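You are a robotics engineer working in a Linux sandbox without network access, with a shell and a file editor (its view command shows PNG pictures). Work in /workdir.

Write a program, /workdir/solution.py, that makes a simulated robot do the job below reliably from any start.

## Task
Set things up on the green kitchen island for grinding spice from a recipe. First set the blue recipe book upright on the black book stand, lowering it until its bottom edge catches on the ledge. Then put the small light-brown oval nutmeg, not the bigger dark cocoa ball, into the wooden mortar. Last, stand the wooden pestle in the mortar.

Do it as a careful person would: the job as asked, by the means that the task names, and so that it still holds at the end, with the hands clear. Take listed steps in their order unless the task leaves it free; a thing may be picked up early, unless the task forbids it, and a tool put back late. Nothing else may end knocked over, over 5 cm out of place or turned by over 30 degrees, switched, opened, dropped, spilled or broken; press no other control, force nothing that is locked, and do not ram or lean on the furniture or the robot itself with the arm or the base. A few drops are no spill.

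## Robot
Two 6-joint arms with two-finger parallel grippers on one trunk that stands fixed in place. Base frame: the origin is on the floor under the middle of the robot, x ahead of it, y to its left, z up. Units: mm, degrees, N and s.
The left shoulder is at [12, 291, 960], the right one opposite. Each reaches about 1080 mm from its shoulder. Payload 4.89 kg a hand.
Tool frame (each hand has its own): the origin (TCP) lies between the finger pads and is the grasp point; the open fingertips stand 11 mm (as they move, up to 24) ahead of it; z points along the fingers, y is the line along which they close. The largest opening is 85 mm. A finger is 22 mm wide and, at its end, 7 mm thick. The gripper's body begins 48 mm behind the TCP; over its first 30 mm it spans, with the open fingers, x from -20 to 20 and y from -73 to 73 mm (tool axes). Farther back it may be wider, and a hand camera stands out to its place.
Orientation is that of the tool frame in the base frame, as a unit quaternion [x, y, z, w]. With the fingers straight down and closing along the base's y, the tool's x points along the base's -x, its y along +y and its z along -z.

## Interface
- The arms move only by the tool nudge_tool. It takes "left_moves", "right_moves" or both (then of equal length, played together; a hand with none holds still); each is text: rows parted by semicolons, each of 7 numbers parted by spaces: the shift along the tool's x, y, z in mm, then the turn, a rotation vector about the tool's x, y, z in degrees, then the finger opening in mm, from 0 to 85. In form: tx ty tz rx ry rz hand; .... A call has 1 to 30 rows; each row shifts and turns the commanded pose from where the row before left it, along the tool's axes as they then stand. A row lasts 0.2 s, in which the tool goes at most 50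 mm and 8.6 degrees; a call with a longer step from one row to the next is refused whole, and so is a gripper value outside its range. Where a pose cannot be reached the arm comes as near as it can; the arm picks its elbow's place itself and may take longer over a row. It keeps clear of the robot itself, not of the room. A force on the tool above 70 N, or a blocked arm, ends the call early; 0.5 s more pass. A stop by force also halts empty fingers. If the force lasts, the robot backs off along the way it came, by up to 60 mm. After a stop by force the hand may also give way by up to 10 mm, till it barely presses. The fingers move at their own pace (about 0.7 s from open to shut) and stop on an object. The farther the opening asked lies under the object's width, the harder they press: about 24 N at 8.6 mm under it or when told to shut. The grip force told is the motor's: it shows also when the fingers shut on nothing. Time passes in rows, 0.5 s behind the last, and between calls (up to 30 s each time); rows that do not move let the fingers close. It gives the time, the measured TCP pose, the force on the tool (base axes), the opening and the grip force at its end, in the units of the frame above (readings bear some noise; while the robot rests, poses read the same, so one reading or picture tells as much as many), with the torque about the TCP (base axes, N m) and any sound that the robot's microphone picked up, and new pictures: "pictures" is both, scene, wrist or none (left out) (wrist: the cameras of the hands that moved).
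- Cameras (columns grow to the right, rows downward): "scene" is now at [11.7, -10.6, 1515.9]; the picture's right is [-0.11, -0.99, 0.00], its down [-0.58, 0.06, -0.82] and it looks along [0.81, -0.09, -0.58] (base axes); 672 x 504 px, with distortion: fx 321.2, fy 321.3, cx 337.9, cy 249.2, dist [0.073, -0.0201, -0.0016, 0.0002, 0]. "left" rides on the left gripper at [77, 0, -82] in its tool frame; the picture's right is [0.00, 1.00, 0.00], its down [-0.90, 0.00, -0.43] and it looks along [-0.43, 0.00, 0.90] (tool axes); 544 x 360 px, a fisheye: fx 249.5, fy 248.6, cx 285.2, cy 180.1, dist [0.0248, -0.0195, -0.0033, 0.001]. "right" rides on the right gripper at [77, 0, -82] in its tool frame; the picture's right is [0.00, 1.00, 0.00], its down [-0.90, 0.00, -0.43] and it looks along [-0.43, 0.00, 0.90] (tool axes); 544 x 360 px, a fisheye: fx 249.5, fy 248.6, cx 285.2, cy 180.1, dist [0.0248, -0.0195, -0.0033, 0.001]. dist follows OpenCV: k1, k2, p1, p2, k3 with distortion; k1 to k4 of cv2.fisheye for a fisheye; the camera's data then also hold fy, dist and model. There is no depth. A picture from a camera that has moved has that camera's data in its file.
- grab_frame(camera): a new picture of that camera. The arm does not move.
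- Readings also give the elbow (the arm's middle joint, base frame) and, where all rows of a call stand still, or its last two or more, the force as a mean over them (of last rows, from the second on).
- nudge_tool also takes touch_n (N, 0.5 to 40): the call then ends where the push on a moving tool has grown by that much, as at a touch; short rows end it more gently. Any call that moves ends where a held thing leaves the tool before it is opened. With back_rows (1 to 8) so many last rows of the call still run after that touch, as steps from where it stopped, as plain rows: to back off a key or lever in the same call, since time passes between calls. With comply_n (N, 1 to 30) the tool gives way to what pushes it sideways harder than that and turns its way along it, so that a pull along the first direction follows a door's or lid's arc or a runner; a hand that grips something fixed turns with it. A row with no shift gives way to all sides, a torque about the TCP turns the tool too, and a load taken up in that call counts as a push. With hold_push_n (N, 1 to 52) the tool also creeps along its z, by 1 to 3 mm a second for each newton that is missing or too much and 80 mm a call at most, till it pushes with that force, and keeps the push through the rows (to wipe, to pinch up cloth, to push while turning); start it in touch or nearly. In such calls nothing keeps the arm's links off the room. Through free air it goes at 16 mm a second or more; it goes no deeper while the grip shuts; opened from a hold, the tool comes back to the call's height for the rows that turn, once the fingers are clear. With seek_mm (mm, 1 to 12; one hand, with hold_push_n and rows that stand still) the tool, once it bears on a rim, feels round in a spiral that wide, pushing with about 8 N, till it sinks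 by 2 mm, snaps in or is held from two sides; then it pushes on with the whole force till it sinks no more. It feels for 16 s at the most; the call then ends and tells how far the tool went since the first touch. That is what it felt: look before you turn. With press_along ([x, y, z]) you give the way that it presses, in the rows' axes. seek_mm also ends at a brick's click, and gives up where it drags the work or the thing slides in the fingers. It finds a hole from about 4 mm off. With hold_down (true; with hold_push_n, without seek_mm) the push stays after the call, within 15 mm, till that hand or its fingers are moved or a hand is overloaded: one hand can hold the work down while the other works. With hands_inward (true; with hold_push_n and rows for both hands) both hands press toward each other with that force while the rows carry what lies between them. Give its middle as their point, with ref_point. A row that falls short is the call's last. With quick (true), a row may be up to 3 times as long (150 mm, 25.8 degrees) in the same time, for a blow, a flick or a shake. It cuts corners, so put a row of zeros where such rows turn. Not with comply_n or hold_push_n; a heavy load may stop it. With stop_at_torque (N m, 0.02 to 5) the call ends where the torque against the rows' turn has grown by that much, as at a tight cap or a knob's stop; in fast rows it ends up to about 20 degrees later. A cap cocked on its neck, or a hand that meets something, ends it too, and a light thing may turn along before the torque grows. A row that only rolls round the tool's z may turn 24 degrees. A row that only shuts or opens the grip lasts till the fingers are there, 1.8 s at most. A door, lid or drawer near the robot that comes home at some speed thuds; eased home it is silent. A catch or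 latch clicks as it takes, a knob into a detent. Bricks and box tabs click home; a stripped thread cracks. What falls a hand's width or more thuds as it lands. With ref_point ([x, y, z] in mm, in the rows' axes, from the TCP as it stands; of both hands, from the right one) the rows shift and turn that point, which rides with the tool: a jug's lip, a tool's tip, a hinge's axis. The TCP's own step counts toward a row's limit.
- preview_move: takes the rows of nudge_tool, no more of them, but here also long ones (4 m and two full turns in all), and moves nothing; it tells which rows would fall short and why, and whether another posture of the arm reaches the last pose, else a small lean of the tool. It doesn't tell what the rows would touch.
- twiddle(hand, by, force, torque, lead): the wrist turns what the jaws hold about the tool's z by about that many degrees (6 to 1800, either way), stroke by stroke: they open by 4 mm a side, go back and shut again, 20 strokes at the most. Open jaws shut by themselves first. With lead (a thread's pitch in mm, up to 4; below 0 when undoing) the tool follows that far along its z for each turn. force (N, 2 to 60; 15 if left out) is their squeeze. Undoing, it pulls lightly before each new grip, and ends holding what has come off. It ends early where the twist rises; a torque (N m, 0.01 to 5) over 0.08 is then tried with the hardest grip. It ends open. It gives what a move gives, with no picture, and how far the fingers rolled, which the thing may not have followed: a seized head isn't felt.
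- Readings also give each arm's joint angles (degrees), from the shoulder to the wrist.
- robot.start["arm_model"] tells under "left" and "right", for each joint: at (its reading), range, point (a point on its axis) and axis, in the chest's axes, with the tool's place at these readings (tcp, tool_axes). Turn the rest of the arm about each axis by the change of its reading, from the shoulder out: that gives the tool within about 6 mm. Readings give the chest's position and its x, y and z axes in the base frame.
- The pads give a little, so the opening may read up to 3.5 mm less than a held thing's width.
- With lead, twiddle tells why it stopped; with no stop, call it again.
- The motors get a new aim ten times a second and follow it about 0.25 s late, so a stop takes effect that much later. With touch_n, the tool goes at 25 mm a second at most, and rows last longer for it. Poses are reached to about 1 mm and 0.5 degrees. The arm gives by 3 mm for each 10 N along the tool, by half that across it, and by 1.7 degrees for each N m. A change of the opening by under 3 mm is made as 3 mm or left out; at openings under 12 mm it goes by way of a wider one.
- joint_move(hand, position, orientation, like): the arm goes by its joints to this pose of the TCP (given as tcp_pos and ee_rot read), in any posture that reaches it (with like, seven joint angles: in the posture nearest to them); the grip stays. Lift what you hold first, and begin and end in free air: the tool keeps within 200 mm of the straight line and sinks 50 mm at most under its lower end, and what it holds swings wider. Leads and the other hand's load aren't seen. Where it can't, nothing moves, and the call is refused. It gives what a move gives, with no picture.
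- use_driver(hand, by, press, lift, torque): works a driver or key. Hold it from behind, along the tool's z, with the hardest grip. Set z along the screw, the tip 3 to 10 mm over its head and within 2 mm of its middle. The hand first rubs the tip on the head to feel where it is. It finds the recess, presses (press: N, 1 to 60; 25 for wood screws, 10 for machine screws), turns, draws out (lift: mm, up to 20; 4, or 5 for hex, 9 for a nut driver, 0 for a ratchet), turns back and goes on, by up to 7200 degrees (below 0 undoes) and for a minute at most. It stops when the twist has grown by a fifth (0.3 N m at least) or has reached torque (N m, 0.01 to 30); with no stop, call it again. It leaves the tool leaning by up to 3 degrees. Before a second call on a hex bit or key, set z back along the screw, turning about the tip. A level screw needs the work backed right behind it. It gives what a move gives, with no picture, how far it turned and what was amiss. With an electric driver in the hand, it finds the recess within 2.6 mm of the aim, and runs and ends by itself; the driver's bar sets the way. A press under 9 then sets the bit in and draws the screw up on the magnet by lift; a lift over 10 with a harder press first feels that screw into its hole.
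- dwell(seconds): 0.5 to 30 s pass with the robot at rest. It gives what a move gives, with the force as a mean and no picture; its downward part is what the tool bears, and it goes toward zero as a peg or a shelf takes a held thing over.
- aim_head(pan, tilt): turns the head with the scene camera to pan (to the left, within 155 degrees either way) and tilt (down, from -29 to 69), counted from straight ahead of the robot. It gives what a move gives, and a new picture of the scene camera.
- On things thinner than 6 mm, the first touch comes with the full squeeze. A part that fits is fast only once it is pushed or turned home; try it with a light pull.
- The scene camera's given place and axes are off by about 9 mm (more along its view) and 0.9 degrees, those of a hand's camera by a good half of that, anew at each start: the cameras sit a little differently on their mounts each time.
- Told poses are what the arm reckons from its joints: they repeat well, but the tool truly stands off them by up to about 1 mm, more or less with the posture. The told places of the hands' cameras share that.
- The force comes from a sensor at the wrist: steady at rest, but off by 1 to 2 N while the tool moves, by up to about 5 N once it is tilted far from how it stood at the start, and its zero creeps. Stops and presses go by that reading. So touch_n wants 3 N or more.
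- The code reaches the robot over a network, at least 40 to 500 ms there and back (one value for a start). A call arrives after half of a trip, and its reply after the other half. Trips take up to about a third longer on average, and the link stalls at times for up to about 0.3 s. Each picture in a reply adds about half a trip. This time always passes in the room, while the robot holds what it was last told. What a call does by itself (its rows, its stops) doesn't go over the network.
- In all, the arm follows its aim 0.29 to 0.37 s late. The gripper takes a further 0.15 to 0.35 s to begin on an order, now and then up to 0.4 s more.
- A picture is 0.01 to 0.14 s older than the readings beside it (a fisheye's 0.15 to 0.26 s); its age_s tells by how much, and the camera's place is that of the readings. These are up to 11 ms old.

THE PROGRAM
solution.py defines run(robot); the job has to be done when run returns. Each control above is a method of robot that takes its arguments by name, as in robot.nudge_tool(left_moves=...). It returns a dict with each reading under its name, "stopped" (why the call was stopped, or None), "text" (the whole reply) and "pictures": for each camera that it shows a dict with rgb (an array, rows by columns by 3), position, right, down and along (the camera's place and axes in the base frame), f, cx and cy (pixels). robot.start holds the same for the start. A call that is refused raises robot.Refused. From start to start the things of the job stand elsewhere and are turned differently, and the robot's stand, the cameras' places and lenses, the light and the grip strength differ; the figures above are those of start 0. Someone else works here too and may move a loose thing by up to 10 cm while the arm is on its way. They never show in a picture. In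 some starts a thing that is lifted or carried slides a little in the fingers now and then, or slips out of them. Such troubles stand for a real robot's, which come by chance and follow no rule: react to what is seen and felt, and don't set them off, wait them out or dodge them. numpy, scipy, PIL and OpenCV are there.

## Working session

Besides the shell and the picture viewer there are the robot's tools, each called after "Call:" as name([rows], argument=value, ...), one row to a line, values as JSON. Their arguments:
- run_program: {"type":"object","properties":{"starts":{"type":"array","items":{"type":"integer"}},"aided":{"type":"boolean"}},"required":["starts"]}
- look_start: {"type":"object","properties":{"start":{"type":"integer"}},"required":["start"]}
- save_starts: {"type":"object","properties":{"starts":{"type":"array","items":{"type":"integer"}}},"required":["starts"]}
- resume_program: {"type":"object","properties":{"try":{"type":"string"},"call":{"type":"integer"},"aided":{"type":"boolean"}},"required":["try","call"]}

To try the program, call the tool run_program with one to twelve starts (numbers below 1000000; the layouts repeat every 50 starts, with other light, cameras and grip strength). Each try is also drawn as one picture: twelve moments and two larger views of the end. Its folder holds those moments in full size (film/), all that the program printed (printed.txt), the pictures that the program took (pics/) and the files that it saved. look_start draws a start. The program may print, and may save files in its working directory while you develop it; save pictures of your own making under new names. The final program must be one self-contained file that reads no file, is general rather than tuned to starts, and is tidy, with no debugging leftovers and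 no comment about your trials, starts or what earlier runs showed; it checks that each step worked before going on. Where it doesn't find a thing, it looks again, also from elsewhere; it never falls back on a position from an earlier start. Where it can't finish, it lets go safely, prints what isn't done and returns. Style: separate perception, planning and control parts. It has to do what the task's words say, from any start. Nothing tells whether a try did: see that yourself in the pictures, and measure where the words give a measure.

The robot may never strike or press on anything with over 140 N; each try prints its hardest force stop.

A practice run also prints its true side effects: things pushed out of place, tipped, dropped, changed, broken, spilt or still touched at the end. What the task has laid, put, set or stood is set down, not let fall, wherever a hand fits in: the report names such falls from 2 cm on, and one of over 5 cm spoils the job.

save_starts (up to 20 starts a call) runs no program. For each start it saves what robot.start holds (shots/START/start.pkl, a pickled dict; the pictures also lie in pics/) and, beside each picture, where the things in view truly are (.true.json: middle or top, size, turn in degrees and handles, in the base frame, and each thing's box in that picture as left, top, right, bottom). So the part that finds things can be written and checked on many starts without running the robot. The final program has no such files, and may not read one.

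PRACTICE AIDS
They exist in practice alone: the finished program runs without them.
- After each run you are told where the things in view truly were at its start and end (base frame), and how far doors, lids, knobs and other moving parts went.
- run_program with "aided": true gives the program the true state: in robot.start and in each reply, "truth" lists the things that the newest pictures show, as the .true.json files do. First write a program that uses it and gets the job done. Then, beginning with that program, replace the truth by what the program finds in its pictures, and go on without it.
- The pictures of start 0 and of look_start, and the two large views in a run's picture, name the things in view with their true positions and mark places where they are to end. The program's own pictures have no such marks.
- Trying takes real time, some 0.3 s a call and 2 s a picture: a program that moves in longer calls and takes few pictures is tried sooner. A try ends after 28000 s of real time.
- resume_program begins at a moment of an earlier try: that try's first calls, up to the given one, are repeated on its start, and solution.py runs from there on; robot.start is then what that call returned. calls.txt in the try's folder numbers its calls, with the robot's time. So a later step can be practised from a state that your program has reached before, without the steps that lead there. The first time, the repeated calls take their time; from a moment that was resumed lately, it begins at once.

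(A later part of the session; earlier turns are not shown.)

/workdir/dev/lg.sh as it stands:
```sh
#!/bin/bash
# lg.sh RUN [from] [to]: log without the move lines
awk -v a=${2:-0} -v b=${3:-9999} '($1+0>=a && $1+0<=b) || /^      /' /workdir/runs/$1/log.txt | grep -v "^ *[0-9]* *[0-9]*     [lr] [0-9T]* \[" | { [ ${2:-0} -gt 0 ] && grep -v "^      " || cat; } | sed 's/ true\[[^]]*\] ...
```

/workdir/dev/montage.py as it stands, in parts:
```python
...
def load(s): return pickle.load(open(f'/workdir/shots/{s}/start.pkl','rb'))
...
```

Call:
run_program(starts=[101,103,104,107,109,114,120,124], aided=true)

```text
start 101: the program ran to its end; ended at 418 s after 166 calls; force stops 0; side effects: recipe book was dropped, not set down; recipe book was let fall 11 cm into its place; picture: runs/022_start101/film.png
truly, at the start (base frame, mm): recipe book middle [638.0, -340.0, 1048.0], turned -90.0 degrees; book stand middle [848.0, 0.0, 1041.0], turned -155.0 degrees; nutmeg middle [613.0, -27.0, 950.0], turned -88.0 degrees; wooden mortar middle [742.0, 206.0, 993.0], turned 90.0 degrees; pestle middle [809.0, 414.0, 961.0], turned -180.0 degrees
truly, at the end (base frame, mm): recipe book middle [602.0, -343.0, 1034.0], turned -84.0 degrees; book stand middle [848.0, 0.0, 1041.0], turned -155.0 degrees; nutmeg middle [613.0, -27.0, 950.0], turned -88.0 degrees; wooden mortar middle [742.0, 206.0, 993.0], turned 90.0 degrees; pestle middle [809.0, 414.0, 961.0], turned -180.0 degrees; soup pot middle [578.0, -345.0, 1020.0], turned 88.0 degrees
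truly, parts that move: left island drawer slides from 0 (shut) to 343 (open) mm: 0 at the start, 0 to 0 on the way, 0 at the end
37 Trying again: the recipe book slipped out of the fingers.
39 Trying again: no hand can take the recipe book where it lies.
48 Trying again: no hand can take the recipe book where it lies.
56 Trying again: no hand can take the recipe book where it lies.
73 Trying again: the fingers met something on their way to the recipe book.
80 Trying again: no hand can take the recipe book where it lies.
99 Trying again: the fingers met something on their way to the recipe book.
107 Trying again: the fingers met something on their way to the recipe book.
115 Trying again: the fingers met something on their way to the recipe book.
123 Trying again: the fingers met something on their way to the recipe book.
131 Trying again: the fingers met something on their way to the recipe book.
139 Trying again: the fingers met something on their way to the recipe book.
148 Trying again: the right arm did not get there: stopped in row 3 (right hand): the arm was blocked; the commanded pose is now the measured one.
164 Trying again: the fingers met something on their way to the recipe book.
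164 Giving up: too many attempts failed. Not done: the recipe book on the stand, the nutmeg in the mortar, the pestle in the mortar.
t418 calls167 real728 cpu70 mem331

start 103: the program ran to its end; ended at 606 s after 247 calls; force stops 0; side effects: none; picture: runs/022_start103/film.png
truly, at the start (base frame, mm): recipe book middle [638.0, -340.0, 1048.0], turned -90.0 degrees; book stand middle [725.0, -18.0, 1041.0], turned -100.0 degrees; nutmeg middle [494.0, 337.0, 950.0], turned 81.0 degrees; wooden mortar middle [701.0, 231.0, 993.0], turned -143.0 degrees; pestle middle [809.0, 414.0, 961.0], turned -180.0 degrees
truly, at the end (base frame, mm): recipe book middle [729.0, -13.0, 1059.0], turned -100.0 degrees; book stand middle [726.0, -18.0, 1041.0], turned -100.0 degrees; nutmeg middle [711.0, 250.0, 989.0], turned 53.0 degrees; wooden mortar middle [701.0, 231.0, 993.0], turned -143.0 degrees; pestle middle [688.0, 214.0, 1075.0], turned 172.0 degrees; soup pot middle [580.0, -340.0, 1020.0], turned 90.0 degrees
truly, parts that move: left island drawer slides from 0 (shut) to 343 (open) mm: 0 at the start, 0 to 0 on the way, 0 at the end
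37 Trying again: the recipe book slipped out of the fingers.
39 Trying again: no hand can take the recipe book where it lies.
47 Trying again: no hand can take the recipe book where it lies.
56 Trying again: no hand can take the recipe book where it lies.
71 Trying again: the fingers met something on their way to the recipe book.
79 Trying again: the fingers met something on their way to the recipe book.
87 Trying again: the fingers met something on their way to the recipe book.
95 Trying again: the fingers met something on their way to the recipe book.
103 Trying again: the fingers met something on their way to the recipe book.
111 Trying again: the fingers met something on their way to the recipe book.
119 Trying again: the fingers met something on their way to the recipe book.
180 Trying again: the nutmeg slipped out of the fingers.
218 Trying again: the pestle slipped out of the fingers.
t605 calls248 real1208 cpu98 mem401

start 104: the program ran to its end; ended at 375 s after 159 calls; force stops 0; side effects: recipe book was dropped, not set down; recipe book was let fall 11 cm into its place; picture: runs/022_start104/film.png
truly, at the start (base frame, mm): recipe book middle [688.0, -340.0, 1048.0], turned -90.0 degrees; book stand middle [879.0, -11.0, 1041.0], turned 32.0 degrees; nutmeg middle [705.0, 169.0, 950.0], turned -143.0 degrees; wooden mortar middle [839.0, 262.0, 993.0], turned 66.0 degrees; pestle middle [859.0, 414.0, 961.0], turned -180.0 degrees
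truly, at the end (base frame, mm): recipe book middle [652.0, -348.0, 1034.0], turned -90.0 degrees; book stand middle [879.0, -11.0, 1041.0], turned 32.0 degrees; nutmeg middle [705.0, 169.0, 950.0], turned -143.0 degrees; wooden mortar middle [839.0, 262.0, 993.0], turned 66.0 degrees; pestle middle [859.0, 414.0, 961.0], turned -180.0 degrees; soup pot middle [627.0, -348.0, 1020.0], turned 87.0 degrees
truly, parts that move: left island drawer slides from 0 (shut) to 343 (open) mm: 0 at the start, 0 to 0 on the way, 0 at the end
37 Trying again: the recipe book slipped out of the fingers.
39 Trying again: no hand can take the recipe book where it lies.
47 Trying again: no hand can take the recipe book where it lies.
55 Trying again: no hand can take the recipe book where it lies.
64 Trying again: no hand can take the recipe book where it lies.
79 Trying again: the fingers met something on their way to the recipe book.
88 Trying again: the fingers met something on their way to the recipe book.
97 Trying again: the fingers met something on their way to the recipe book.
105 Trying again: the fingers met something on their way to the recipe book.
114 Trying again: the fingers met something on their way to the recipe book.
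123 Trying again: the fingers met something on their way to the recipe book.
131 Trying again: the fingers met something on their way to the recipe book.
139 Trying again: the fingers met something on their way to the recipe book.
147 Trying again: the fingers met something on their way to the recipe book.
155 Trying again: the fingers met something on their way to the recipe book.
157 Giving up: too many attempts failed. Not done: the recipe book on the stand, the nutmeg in the mortar, the pestle in the mortar.
t375 calls160 real666 cpu60 mem330

start 107: the program ran to its end; ended at 363 s after 162 calls; force stops 0; side effects: recipe book was dropped, not set down; recipe book was let fall 11 cm into its place; picture: runs/022_start107/film.png
truly, at the start (base frame, mm): recipe book middle [688.0, -290.0, 1048.0], turned -90.0 degrees; book stand middle [853.0, 61.0, 1041.0], turned -37.0 degrees; nutmeg middle [689.0, 247.0, 950.0], turned 44.0 degrees; wooden mortar middle [848.0, 285.0, 993.0], turned -73.0 degrees; pestle middle [859.0, 464.0, 961.0], turned -180.0 degrees
truly, at the end (base frame, mm): recipe book middle [649.0, -292.0, 1034.0], turned -78.0 degrees; book stand middle [853.0, 61.0, 1041.0], turned -37.0 degrees; nutmeg middle [689.0, 247.0, 950.0], turned 44.0 degrees; wooden mortar middle [848.0, 285.0, 993.0], turned -73.0 degrees; pestle middle [859.0, 464.0, 961.0], turned -180.0 degrees; soup pot middle [627.0, -297.0, 1020.0], turned 88.0 degrees
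truly, parts that move: left island drawer slides from 0 (shut) to 343 (open) mm: 0 at the start, 0 to 0 on the way, 0 at the end
37 Trying again: the recipe book slipped out of the fingers.
39 Trying again: no hand can take the recipe book where it lies.
47 Trying again: no hand can take the recipe book where it lies.
55 Trying again: no hand can take the recipe book where it lies.
71 Trying again: the fingers met something on their way to the recipe book.
79 Trying again: the fingers met something on their way to the recipe book.
87 Trying again: the fingers met something on their way to the recipe book.
97 Trying again: the fingers met something on their way to the recipe book.
105 Trying again: the fingers met something on their way to the recipe book.
115 Trying again: the fingers met something on their way to the recipe book.
125 Trying again: the fingers met something on their way to the recipe book.
133 Trying again: the fingers met something on their way to the recipe book.
141 Trying again: the fingers met something on their way to the recipe book.
150 Trying again: the fingers met something on their way to the recipe book.
158 Trying again: the fingers met something on their way to the recipe book.
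160 Giving up: too many attempts failed. Not done: the recipe book on the stand, the nutmeg in the mortar, the pestle in the mortar.
t363 calls163 real674 cpu73 mem330

start 109: the program ran to its end; ended at 396 s after 161 calls; force stops 0; side effects: none; picture: runs/022_start109/film.png
truly, at the start (base frame, mm): recipe book middle [688.0, -340.0, 1048.0], turned -90.0 degrees; book stand middle [846.0, 3.0, 1041.0], turned 33.0 degrees; nutmeg middle [704.0, 375.0, 950.0], turned -54.0 degrees; wooden mortar middle [844.0, 297.0, 993.0], turned -91.0 degrees; pestle middle [859.0, 413.0, 961.0], turned -180.0 degrees
truly, at the end (base frame, mm): recipe book middle [649.0, -340.0, 1034.0], turned -74.0 degrees; book stand middle [846.0, 3.0, 1041.0], turned 33.0 degrees; nutmeg middle [704.0, 375.0, 950.0], turned -54.0 degrees; wooden mortar middle [844.0, 297.0, 993.0], turned -91.0 degrees; pestle middle [859.0, 413.0, 961.0], turned -180.0 degrees; soup pot middle [627.0, -347.0, 1020.0], turned 88.0 degrees
truly, parts that move: left island drawer slides from 0 (shut) to 343 (open) mm: 0 at the start, 0 to 0 on the way, 0 at the end
37 Trying again: the recipe book slipped out of the fingers.
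44 Trying again: no hand can take the recipe book where it lies.
53 Trying again: no hand can take the recipe book where it lies.
61 Trying again: no hand can take the recipe book where it lies.
76 Trying again: the fingers met something on their way to the recipe book.
84 Trying again: the fingers met something on their way to the recipe book.
92 Trying again: the fingers met something on their way to the recipe book.
100 Trying again: the fingers met something on their way to the recipe book.
108 Trying again: the fingers met something on their way to the recipe book.
117 Trying again: the fingers met something on their way to the recipe book.
126 Trying again: the fingers met something on their way to the recipe book.
135 Trying again: the fingers met something on their way to the recipe book.
143 Trying again: the fingers met something on their way to the recipe book.
157 Trying again: the fingers met something on their way to the recipe book.
159 Giving up: too many attempts failed. Not done: the recipe book on the stand, the nutmeg in the mortar, the pestle in the mortar.
t396 calls162 real698 cpu71 mem330

start 114: the program ran to its end; ended at 783 s after 307 calls; force stops 0; side effects: none; picture: runs/022_start114/film.png
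truly, at the start (base frame, mm): recipe book middle [588.0, -390.0, 1048.0], turned -90.0 degrees; book stand middle [822.0, -109.0, 1041.0], turned -155.0 degrees; nutmeg middle [502.0, 342.0, 950.0], turned 66.0 degrees; wooden mortar middle [704.0, 132.0, 993.0], turned -22.0 degrees; pestle middle [759.0, 364.0, 961.0], turned -180.0 degrees
truly, at the end (base frame, mm): recipe book middle [824.0, -115.0, 1061.0], turned -155.0 degrees; book stand middle [822.0, -109.0, 1041.0], turned -155.0 degrees; wooden mortar middle [704.0, 132.0, 993.0], turned -22.0 degrees; pestle middle [759.0, 364.0, 961.0], turned -180.0 degrees; soup pot middle [530.0, -390.0, 1020.0], turned 90.0 degrees; lid middle [710.0, 470.0, 1052.0], turned -100.0 degrees
truly, parts that move: left island drawer slides from 0 (shut) to 343 (open) mm: 0 at the start, 0 to 0 on the way, 0 at the end
37 Trying again: the recipe book slipped out of the fingers.
44 Trying again: no hand can take the recipe book where it lies.
61 Trying again: the fingers met something on their way to the recipe book.
69 Trying again: the fingers met something on their way to the recipe book.
77 Trying again: the fingers met something on their way to the recipe book.
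85 Trying again: the fingers met something on their way to the recipe book.
94 Trying again: the fingers met something on their way to the recipe book.
157 Trying again: the nutmeg slipped out of the fingers.
195 Trying again: the nutmeg is not to be seen.
231 Trying again: the nutmeg is not to be seen.
269 Trying again: the nutmeg is not to be seen.
305 Giving up: the nutmeg is not to be seen. Not done: the nutmeg in the mortar, the pestle in the mortar.
t783 calls308 real1524 cpu136 mem385

start 120: the program ran to its end; ended at 391 s after 162 calls; force stops 0; side effects: recipe book was dropped, not set down; recipe book was let fall 11 cm into its place; picture: runs/022_start120/film.png
truly, at the start (base frame, mm): recipe book middle [638.0, -290.0, 1048.0], turned -90.0 degrees; book stand middle [908.0, 15.0, 1041.0], turned 142.0 degrees; nutmeg middle [619.0, 423.0, 950.0], turned -157.0 degrees; wooden mortar middle [761.0, 232.0, 993.0], turned 70.0 degrees; pestle middle [809.0, 464.0, 961.0], turned -180.0 degrees
truly, at the end (base frame, mm): recipe book middle [603.0, -288.0, 1034.0], turned -87.0 degrees; book stand middle [908.0, 15.0, 1041.0], turned 142.0 degrees; nutmeg middle [619.0, 423.0, 950.0], turned -157.0 degrees; wooden mortar middle [761.0, 232.0, 993.0], turned 70.0 degrees; pestle middle [809.0, 464.0, 961.0], turned -180.0 degrees; soup pot middle [578.0, -289.0, 1020.0], turned 90.0 degrees; cocoa ball middle [570.0, 330.0, 956.0], turned 90.0 degrees
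37 Trying again: the recipe book slipped out of the fingers.
39 Trying again: no hand can take the recipe book where it lies.
47 Trying again: no hand can take the recipe book where it lies.
55 Trying again: no hand can take the recipe book where it lies.
71 Trying again: the fingers met something on their way to the recipe book.
80 Trying again: the fingers met something on their way to the recipe book.
89 Trying again: the fingers met something on their way to the recipe book.
98 Trying again: the fingers met something on their way to the recipe book.
107 Trying again: the fingers met something on their way to the recipe book.
115 Trying again: the fingers met something on their way to the recipe book.
124 Trying again: the fingers met something on their way to the recipe book.
132 Trying again: the fingers met something on their way to the recipe book.
141 Trying again: the fingers met something on their way to the recipe book.
150 Trying again: the fingers met something on their way to the recipe book.
158 Trying again: the fingers met something on their way to the recipe book.
160 Giving up: too many attempts failed. Not done: the recipe book on the stand, the nutmeg in the mortar, the pestle in the mortar.
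t391 calls163 real693 cpu56 mem330

start 124: the program ran to its end; ended at 467 s after 182 calls; force stops 0; side effects: none; picture: runs/022_start124/film.png
truly, at the start (base frame, mm): recipe book middle [638.0, -390.0, 1048.0], turned -90.0 degrees; book stand middle [852.0, -102.0, 1041.0], turned -46.0 degrees; nutmeg middle [477.0, 32.0, 950.0], turned -54.0 degrees; wooden mortar middle [758.0, 113.0, 993.0], turned -27.0 degrees; pestle middle [809.0, 364.0, 961.0], turned -180.0 degrees
truly, at the end (base frame, mm): recipe book middle [849.0, -94.0, 1059.0], turned -46.0 degrees; book stand middle [853.0, -101.0, 1041.0], turned -46.0 degrees; nutmeg middle [733.0, 134.0, 989.0], turned 14.0 degrees; wooden mortar middle [757.0, 114.0, 993.0], turned -27.0 degrees; pestle middle [779.0, 111.0, 1075.0], turned -72.0 degrees; soup pot middle [580.0, -390.0, 1020.0], turned 90.0 degrees
truly, parts that move: left island drawer slides from 0 (shut) to 343 (open) mm: 0 at the start, 0 to 0 on the way, 0 at the end
37 Trying again: the recipe book slipped out of the fingers.
39 Trying again: no hand can take the recipe book where it lies.
47 Trying again: no hand can take the recipe book where it lies.
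64 Trying again: the fingers met something on their way to the recipe book.
115 Trying again: the nutmeg slipped out of the fingers.
153 Trying again: the pestle slipped out of the fingers.
t467 calls183 real935 cpu71 mem353
```

```bash
cd /workdir; awk '$1>=33 && $1<=100' runs/022_start104/log.txt | cut -c1-170 | grep -v "PICK_UP\|^      " | sed 's/recipe //; s/  */ /g' | head -70; for s in 103 114 124; do echo == $s; dev/lg.sh 022_start$s 56 135 | grep "grasp \|PRINT\|SET_DOWN\|PASS" | head -18; done
```

```text
 33 93 l 1 [ 734 -271 1130] g0.00/16.0 41.4N F[-3.3, 0.0, 0.3] 
 34 98 l 21 [ 716 -252 1238] g0.00/16.0 41.9N F[-3.1, 0.1, -2.9] 
 34 98 DROP book from 114 mm
 35 100 l 3 [ 716 -252 1238] g20.0/20.4 0.1N F[-3.1, -0.4, 0.5] 
 36 101 l 1 [ 716 -252 1238] g20.4/20.4 0.1N F[-3.1, -0.5, -0.1] 
 37 104 PRINT Trying again: the book slipped out of the fingers.
 39 104 locate book v2 True [0.79/235] err[-1 1 0] true[ 655 -339 1034] yaw-87.0 tilt24 up42
 39 104 PRINT Trying again: no hand can take the book where it lies.
 40 110 r 11 [ 589 -399 1202] g85.0/85.2 0.0N F[0.0, 0.4, -2.1] 
 42 117 l 22 [ 678 -212 1176] g20.4/20.4 0.1N F[-2.2, -0.4, 0.1] 
 44 122 r 19 [ 681 -429 1199] g85.0/85.2 0.1N F[1.0, -0.1, 2.1] 
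 46 127 l 14 [ 574 -281 1198] g20.4/20.4 0.0N F[-1.8, 1.1, -0.9] 
 47 127 locate pot v4 True [0.52/278 s0.52/279] up0
 47 127 locate book v4 True [0.73/587] err[-1 0 1] true[ 655 -339 1034] yaw-87.0 tilt24 up42
 47 127 PRINT Trying again: no hand can take the book where it lies.
 48 139 r 27 [ 642 -463 1178] g85.0/85.2 0.0N F[0.1, 0.3, 0.7] 
 50 142 l 5 [ 574 -283 1199] g20.4/20.4 0.1N F[-2.2, 1.2, -1.4] 
 52 148 r 20 [ 686 -394 1215] g85.0/85.2 0.1N F[0.7, -0.4, 0.9] 
 54 153 l 18 [ 632 -252 1203] g20.4/20.4 0.1N F[-2.0, 0.3, -0.6] 
 55 153 locate pot v4 True [0.69/255] up0
 55 153 locate book v4 True [0.76/555] err[-1 0 1] true[ 655 -339 1034] yaw-87.0 tilt24 up42
 55 153 PRINT Trying again: no hand can take the book where it lies.
 56 161 r 19 [ 618 -376 1218] g85.0/85.2 0.1N F[1.0, -0.5, -1.4] 
 58 164 l 5 [ 632 -252 1202] g20.4/20.4 0.0N F[-1.2, 0.7, -0.1] 
 60 172 r 30 [ 667 -464 1178] g85.0/85.2 0.0N F[1.3, 0.9, 1.9] 
 61 173 r 3 [ 666 -464 1178] g85.0/85.2 0.0N F[1.7, 1.0, 1.9] 
 63 179 l 18 [ 575 -283 1199] g20.4/20.4 0.0N F[-2.2, 0.4, -0.6] 
 64 179 locate pot v4 True [0.55/271 s0.52/271] up0
 64 179 locate book v4 True [0.77/528] err[-1 0 1] true[ 655 -339 1034] yaw-87.0 tilt24 up42
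 64 179 PRINT Trying again: no hand can take the book where it lies.
 65 188 r 18 [ 639 -477 1166] g85.0/85.2 0.0N F[1.3, 0.3, 0.4] 
 67 191 l 5 [ 575 -283 1199] g20.4/20.4 0.0N F[-1.7, -0.1, -1.1] 
 69 195 r 10 [ 684 -384 1218] g85.0/85.2 0.0N F[1.1, 0.1, 0.7] 
 71 199 l 11 [ 627 -248 1200] g20.4/20.4 0.0N F[-1.9, 0.5, 0.1] 
 72 199 locate pot v4 True [0.70/283] up0
 72 199 locate book v4 True [0.81/592] err[0 0 1] true[ 655 -339 1034] yaw-87.0 tilt24 up42
 72 199 grasp left cost94 gap26 so90 at[-62 0 102] z[ 0.87 0. -0.5 ] phi60 s1
 73 202 l 1 [ 626 -248 1200] g26.0/26.4 0.0N F[-2.1, 0.5, 0.2] 
 74 206 l 15 [ 745 -194 1144] g26.0/26.4 0.0N F[-3.3, -0.6, 0.6] 
 75 212 r 19 [ 618 -376 1219] g85.0/85.2 0.0N F[0.2, -0.2, -1.9] 
 77 212 locate book v2 True [0.64/188] err[-1 1 1] true[ 655 -339 1034] yaw-87.0 tilt24 up41
 78 217 l 26T [ 730 -242 1124] g26.0/26.4 0.0N F[-3.3, -0.2, 0.7] stopped in row 19 (left hand): the force on the tool changed by as much as was asked; the commande
 79 220 l 9 [ 744 -193 1144] g26.0/26.4 0.1N F[-3.2, -0.2, 0.1] 
 79 220 PRINT Trying again: the fingers met something on their way to the book.
 81 220 locate book v2 True [0.65/189] err[-2 1 2] true[ 654 -341 1034] yaw-87.0 tilt24 up41
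 81 220 grasp left cost107 gap40 so90 at[-62 0 102] z[ 0.87 0. -0.5 ] phi60 s1
 82 224 l 1 [ 744 -193 1144] g40.0/40.4 0.0N F[-3.7, -0.6, 0.4] 
 83 226 l 5 [ 744 -196 1146] g40.0/40.4 0.0N F[-3.7, 0.2, -0.2] 
 84 229 r 5 [ 616 -376 1218] g85.0/85.2 0.1N F[0.5, -0.9, -1.5] 
 86 229 locate book v2 True [0.71/175] err[-2 1 1] true[ 654 -341 1034] yaw-87.0 tilt24 up41
 87 234 l 24T [ 727 -248 1122] g40.0/40.4 0.1N F[-3.4, 0.0, 0.8] stopped in row 18 (left hand): the force on the tool changed by as much as was asked; the commanded
 88 237 l 10 [ 744 -196 1146] g40.0/40.4 0.0N F[-4.1, -0.7, 0.6] 
 88 237 PRINT Trying again: the fingers met something on their way to the book.
 90 237 locate book v2 True [0.70/175] err[-1 2 1] true[ 654 -342 1034] yaw-88.0 tilt24 up41
 90 237 grasp left cost134 gap26 so90 at[-62 0 102] z[ 0.87 0. -0.5 ] phi60 s1
 91 241 l 1 [ 744 -196 1146] g26.0/26.4 0.1N F[-3.8, -0.7, 0.6] 
 92 243 l 5 [ 747 -196 1143] g26.0/26.4 0.1N F[-3.7, -0.9, -0.3] 
 93 246 r 5 [ 616 -377 1219] g85.0/85.2 0.2N F[0.0, -0.8, -1.7] 
 95 246 locate book v2 True [0.70/189] err[-1 2 1] true[ 654 -342 1034] yaw-88.0 tilt24 up41
 96 251 l 24T [ 730 -244 1124] g26.0/26.4 0.1N F[-2.9, -0.4, 0.1] stopped in row 17 (left hand): the force on the tool changed by as much as was asked; the commande
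 97 254 l 9 [ 747 -197 1144] g26.0/26.4 0.1N F[-4.3, -0.9, 0.3] 
 97 254 PRINT Trying again: the fingers met something on their way to the book.
 99 254 locate book v2 True [0.69/188] err[-1 1 1] true[ 653 -342 1034] yaw-88.0 tilt24 up41
 99 254 grasp left cost151 gap26 so90 at[-62 0 102] z[ 0.87 0. -0.5 ] phi60 s1
100 258 l 5 [ 746 -198 1145] g26.0/26.4 0.1N F[-3.7, 0.2, 0.3] 
== 103
 56 144 PRINT Trying again: no hand can take the book where it lies.
 64 168 grasp left cost74 gap26 so90 at[-62 0 94] z[ 0.71 0. -0.71] phi45 s1
 71 194 PRINT Trying again: the fingers met something on their way to the book.
 73 194 grasp left cost93 gap26 so90 at[-62 0 94] z[ 0.71 0. -0.71] phi45 s1
 79 206 PRINT Trying again: the fingers met something on their way to the book.
 81 206 grasp left cost113 gap26 so90 at[-62 0 94] z[ 0.71 0. -0.71] phi45 s1
 87 219 PRINT Trying again: the fingers met something on their way to the book.
 89 219 grasp left cost133 gap26 so90 at[-62 0 94] z[ 0.71 0. -0.71] phi45 s1
 95 232 PRINT Trying again: the fingers met something on their way to the book.
 97 232 grasp left cost153 gap26 so90 at[-62 0 94] z[ 0.71 0. -0.71] phi45 s1
103 244 PRINT Trying again: the fingers met something on their way to the book.
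105 244 grasp left cost166 gap26 so90 at[-46 0 102] z[ 0.71 0. -0.71] phi45 s1
111 257 PRINT Trying again: the fingers met something on their way to the book.
113 257 grasp left cost167 gap26 so90 at[-24 0 102] z[ 0.71 0. -0.71] phi45 s1
119 270 PRINT Trying again: the fingers met something on their way to the book.
121 270 grasp left cost102 gap26 so90 at[-68 0 102] z[ 0.9 0. -0.44] phi64 s1
125 278 grasp right cost171 gap26 so70 at[ 0 0 102] z[ 0.71 0. -0.71] phi45 s-1
134 312 SET_DOWN book
== 114
 61 165 PRINT Trying again: the fingers met something on their way to the book.
 63 165 grasp right cost104 gap26 so60 at[ 24 0 102] z[-0.26 0. -0.97] phi-15 s-1
 69 177 PRINT Trying again: the fingers met something on their way to the book.
 71 177 grasp right cost124 gap26 so60 at[ 24 0 102] z[-0.26 0. -0.97] phi-15 s-1
 77 190 PRINT Trying again: the fingers met something on their way to the book.
 79 190 grasp right cost144 gap26 so60 at[ 24 0 102] z[-0.26 0. -0.97] phi-15 s-1
 85 201 PRINT Trying again: the fingers met something on their way to the book.
 87 201 grasp right cost152 gap40 so60 at[ 0 0 102] z[ 0. 0. -1.] phi0 s-1
 94 215 PRINT Trying again: the fingers met something on their way to the book.
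 96 215 grasp right cost155 gap26 so60 at[-24 0 102] z[ 0. 0. -1.] phi0 s-1
104 235 SET_DOWN book
104 235 PASS_OVER book
118 291 SET_DOWN book
118 291 PASS_OVER book
129 328 SET_DOWN book
== 124
 64 170 PRINT Trying again: the fingers met something on their way to the book.
 66 170 grasp right cost123 gap26 so70 at[ 24 0 102] z[ 0.5 0. -0.87] phi30 s-1
 73 190 SET_DOWN book
 73 190 PASS_OVER book
 87 247 SET_DOWN book
102 276 grasp left cost18 gap46 so90 at[16 0 0] z[-1. 0. 0.] phi-90 s1
115 309 PRINT Trying again: the nutmeg slipped out of the fingers.
117 309 grasp left cost17 gap46 so90 at[16 0 0] z[-1. 0. 0.] phi-90 s1
127 334 SET_DOWN nutmeg
```

View /workdir/runs/022_start104/film.png

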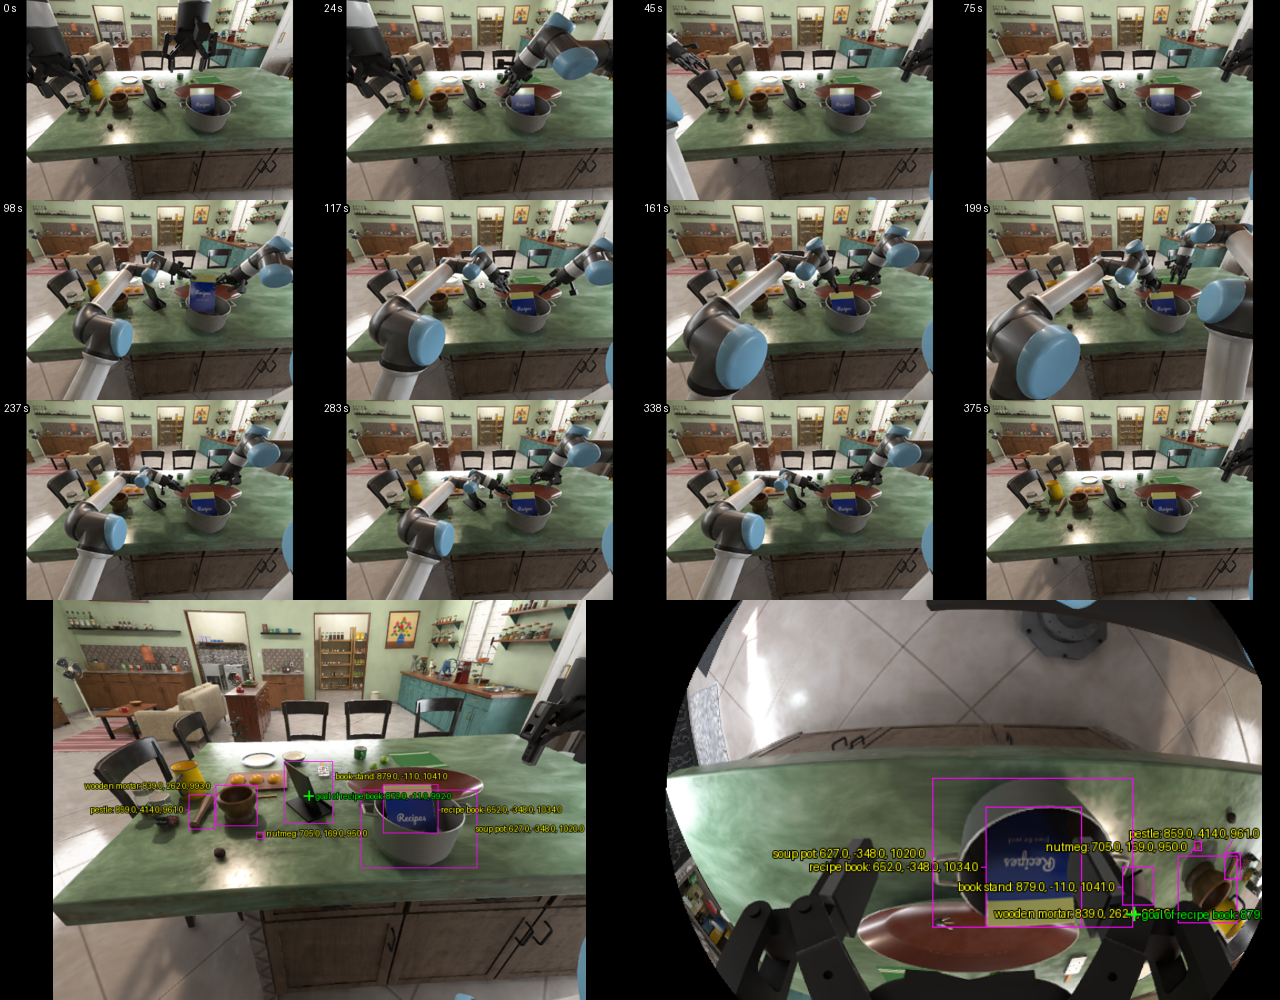

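```bash
cd /workdir; awk '$1>=148 && $1<=200' runs/022_start114/log.txt | cut -c1-170 | grep -v "^      " | sed 's/recipe //; s/  */ /g' | grep -v "^ *1[6-9][0-9] [0-9]* [lr] " | head -30; for s in 103 124; do grep -A4 "DROP nutmeg\|DROP pestle" runs/022_start$s/log.txt | grep "DROP\|locate"| cut -c1-170; done; python - <<'EOF'
import pickle
C=pickle.load(open('/workdir/runs/022_start114/rec.pkl','rb'))
for i,(n,k,r) in enumerate(C):
    if i>150:
        for t in r.get('truth') or []:
            if t['name']=='nutmeg': print(i,t['centre'],end='; ')
EOF
```

```text
149 366 locate nutmeg v2 True [0.49/82 s0.49/82] err[-1 -1 0] true[502 342 950] yaw66.0 tilt0 up90 pep2/15.0
150 373 l 25T [502 342 967] g46.0/46.5 0.1N F[0.0, -0.9, 0.1] 
151 375 l 1 [502 342 967] g24.0/23.5 0.2N F[0.0, -1.3, 0.1] 
152 376 l 1 [500 342 967] g20.5/20.5 0.1N F[-0.1, -1.1, 0.0] 
153 378 l 1 [500 342 967] g17.5/19.2 5.9N F[0.4, -1.1, 0.0] 
154 383 l 21 [ 476 345 1075] g17.5/19.2 5.4N F[-0.2, -1.2, -0.3] 
154 383 DROP nutmeg from 114 mm
155 385 l 3 [ 476 345 1075] g39.2/40.0 0.0N F[-0.3, -0.8, -0.3] 
156 386 l 1 [ 476 345 1075] g40.0/40.0 0.1N F[-0.2, -1.1, -0.4] 
157 388 PRINT Trying again: the nutmeg slipped out of the fingers.
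159 388 locate nutmeg v2 False [0.00/82 s0.31/37] err[319 290 894] true[157 55 56] yaw177.0 tilt62 up90 pep2/15.0
161 394 locate nutmeg v3 False [0.01/119 s0.32/71] err[319 290 894] true[157 55 56] yaw177.0 tilt62 up90 pep2/15.0
163 398 locate nutmeg v4 False [0.01/153 s0.38/47] err[319 290 894] true[157 55 56] yaw177.0 tilt62 up90 pep2/15.0
165 406 locate nutmeg v5 False [0.01/189 s0.37/26] err[319 290 894] true[157 55 56] yaw177.0 tilt62 up90 pep2/15.0
167 414 SURVEY 
195 475 locate nutmeg v14 False [0.01/253 s0.00/179 0.30/129] err[319 290 894] true[157 55 56] yaw177.0 tilt62 up90 pep2/15.0
195 475 PRINT Trying again: the nutmeg is not to be seen.
197 475 locate nutmeg v2 False [0.02/71 s0.00/99] err[319 290 894] true[157 55 56] yaw177.0 tilt62 up90 pep2/15.0
199 487 locate nutmeg v3 False [0.02/86 s0.00/99] err[319 290 894] true[157 55 56] yaw177.0 tilt62 up90 pep2/15.0
200 495 r 29 [ 351 240 1047] g85.0/85.2 0.0N F[2.4, -0.2, -1.8] 
177   440 DROP nutmeg from 102 mm
182   445   locate nutmeg v2 True [0.02/80 s0.79/80 0.00/0] err[-1 -1  0] true[504 366 950] yaw125.0 tilt149 up90 pep15/6.4
215   522 DROP pestle from 102 mm
220   528   locate pestle v2 True [0.70/125] err[0 0 1] true[753 428 961] yaw180.0 tilt53 up90 pep9/25.1
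112   304 DROP nutmeg from 36 mm
117   309   locate nutmeg v2 True [0.76/71] err[2 0 0] true[479  56 950] yaw-22.0 tilt118 up90 pep-19/3.5
150   380 DROP pestle from 36 mm
155   386   locate pestle v2 True [0.22/115 s0.56/117 0.19/30] err[1 1 0] true[789 380 961] yaw180.0 tilt58 up90 pep15/34.0
151 [502.0, 342.0, 950.0]; 152 [501.0, 343.0, 950.0]; 153 [501.0, 343.0, 950.0]; 154 [477.0, 346.0, 1058.0]; 155 [408.0, 257.0, 951.0]; 156 [361.0, 186.0, 912.0]; 157 [157.0, 55.0, 56.0]; 158 [157.0, 55.0, 56.0]; 159 [157.0, 55.0, 56.0]; 160 [157.0, 55.0, 56.0]; 161 [157.0, 55.0, 56.0]; 162 [157.0, 55.0, 56.0]; 163 [157.0, 55.0, 56.0]; 164 [157.0, 55.0, 56.0]; 165 [157.0, 55.0, 56.0]; 166 [157.0, 55.0, 56.0]; 167 [157.0, 55.0, 56.0]; 168 [157.0, 55.0, 56.0]; 169 [157.0, 55.0, 56.0]; 170 [157.0, 55.0, 56.0]; 171 [157.0, 55.0, 56.0]; 172 [157.0, 55.0, 56.0]; 173 [157.0, 55.0, 56.0]; 174 [157.0, 55.0, 56.0]; 175 [157.0, 55.0, 56.0]; 176 [157.0, 55.0, 56.0]; 177 [157.0, 55.0, 56.0]; 178 [157.0, 55.0, 56.0]; 179 [157.0, 55.0, 56.0]; 180 [157.0, 55.0, 56.0]; 181 [157.0, 55.0, 56.0]; 182 [157.0, 55.0, 56.0]; 183 [157.0, 55.0, 56.0]; 184 [157.0, 55.0, 56.0]; 185 [157.0, 55.0, 56.0]; 186 [157.0, 55.0, 56.0]; 187 [157.0, 55.0, 56.0]; 188 [157.0, 55.0, 56.0]; 189 [157.0, 55.0, 56.0]; 190 [157.0, 55.0, 56.0]; 191 [157.0, 55.0, 56.0]; 192 [157.0, 55.0, 56.0]; 193 [157.0, 55.0, 56.0]; 194 [157.0, 55.0, 56.0]; 195 [157.0, 55.0, 56.0]; 196 [157.0, 55.0, 56.0]; 197 [157.0, 55.0, 56.0]; 198 [157.0, 55.0, 56.0]; 199 [157.0, 55.0, 56.0]; 200 [157.0, 55.0, 56.0]; 201 [157.0, 55.0, 56.0]; 202 [157.0, 55.0, 56.0]; 203 [157.0, 55.0, 56.0]; 204 [157.0, 55.0, 56.0]; 205 [157.0, 55.0, 56.0]; 206 [157.0, 55.0, 56.0]; 207 [157.0, 55.0, 56.0]; 208 [157.0, 55.0, 56.0]; 209 [157.0, 55.0, 56.0]; 210 [157.0, 55.0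, 56.0]; 211 [157.0, 55.0, 56.0]; 212 [157.0, 55.0, 56.0]; 213 [157.0, 55.0, 56.0]; 214 [157.0, 55.0, 56.0]; 215 [157.0, 55.0, 56.0]; 216 [157.0, 55.0, 56.0]; 217 [157.0, 55.0, 56.0]; 218 [157.0, 55.0, 56.0]; 219 [157.0, 55.0, 56.0]; 220 [157.0, 55.0, 56.0]; 221 [157.0, 55.0, 56.0]; 222 [157.0, 55.0, 56.0]; 223 [157.0, 55.0, 56.0]; 224 [157.0, 55.0, 56.0]; 225 [157.0, 55.0, 56.0]; 226 [157.0, 55.0, 56.0]; 227 [157.0, 55.0, 56.0]; 228 [157.0, 55.0, 56.0]; 229 [157.0, 55.0, 56.0]; 230 [157.0, 55.0, 56.0]; 231 [157.0, 55.0, 56.0]; 232 [157.0, 55.0, 56.0]; 233 [157.0, 55.0, 56.0]; 234 [157.0, 55.0, 56.0]; 235 [157.0, 55.0, 56.0]; 236 [157.0, 55.0, 56.0]; 237 [157.0, 55.0, 56.0]; 238 [157.0, 55.0, 56.0]; 239 [157.0, 55.0, 56.0]; 240 [157.0, 55.0, 56.0]; 241 [157.0, 55.0, 56.0]; 242 [157.0, 55.0, 56.0]; 243 [157.0, 55.0, 56.0]; 244 [157.0, 55.0, 56.0]; 245 [157.0, 55.0, 56.0]; 246 [157.0, 55.0, 56.0]; 247 [157.0, 55.0, 56.0]; 248 [157.0, 55.0, 56.0]; 249 [157.0, 55.0, 56.0]; 250 [157.0, 55.0, 56.0]; 251 [157.0, 55.0, 56.0]; 252 [157.0, 55.0, 56.0]; 253 [157.0, 55.0, 56.0]; 254 [157.0, 55.0, 56.0]; 255 [157.0, 55.0, 56.0]; 256 [157.0, 55.0, 56.0]; 257 [157.0, 55.0, 56.0]; 258 [157.0, 55.0, 56.0]; 259 [157.0, 55.0, 56.0]; 260 [157.0, 55.0, 56.0]; 261 [157.0, 55.0, 56.0]; 262 [157.0, 55.0, 56.0]; 263 [157.0, 55.0, 56.0]; 264 [157.0, 55.0, 56.0]; 265 [157.0, 55.0, 56.0]; 266 [157.0, 55.0, 56.0]; 267 [157.0, 55.0, 56.0]; 268 [157.0, 55.0, 56.0]; 269 [157.0, 55.0, 56.0]; 270 [157.0, 55.0, 56.0]; 271 [157.0, 55.0, 56.0]; 272 [157.0, 55.0, 56.0]; 273 [157.0, 55.0, 56.0]; 274 [157.0, 55.0, 56.0]; 275 [157.0, 55.0, 56.0]; 276 [157.0, 55.0, 56.0]; 277 [157.0, 55.0, 56.0]; 278 [157.0, 55.0, 56.0]; 279 [157.0, 55.0, 56.0]; 280 [157.0, 55.0, 56.0]; 281 [157.0, 55.0, 56.0]; 282 [157.0, 55.0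, 56.0]; 283 [157.0, 55.0, 56.0]; 284 [157.0, 55.0, 56.0]; 285 [157.0, 55.0, 56.0]; 286 [157.0, 55.0, 56.0]; 287 [157.0, 55.0, 56.0]; 288 [157.0, 55.0, 56.0]; 289 [157.0, 55.0, 56.0]; 290 [157.0, 55.0, 56.0]; 291 [157.0, 55.0, 56.0]; 292 [157.0, 55.0, 56.0]; 293 [157.0, 55.0, 56.0]; 294 [157.0, 55.0, 56.0]; 295 [157.0, 55.0, 56.0]; 296 [157.0, 55.0, 56.0]; 297 [157.0, 55.0, 56.0]; 298 [157.0, 55.0, 56.0]; 299 [157.0, 55.0, 56.0]; 300 [157.0, 55.0, 56.0]; 301 [157.0, 55.0, 56.0]; 302 [157.0, 55.0, 56.0]; 303 [157.0, 55.0, 56.0]; 304 [157.0, 55.0, 56.0]; 305 [157.0, 55.0, 56.0]; 306 [157.0, 55.0, 56.0]; 307 [157.0, 55.0, 56.0]; 
```

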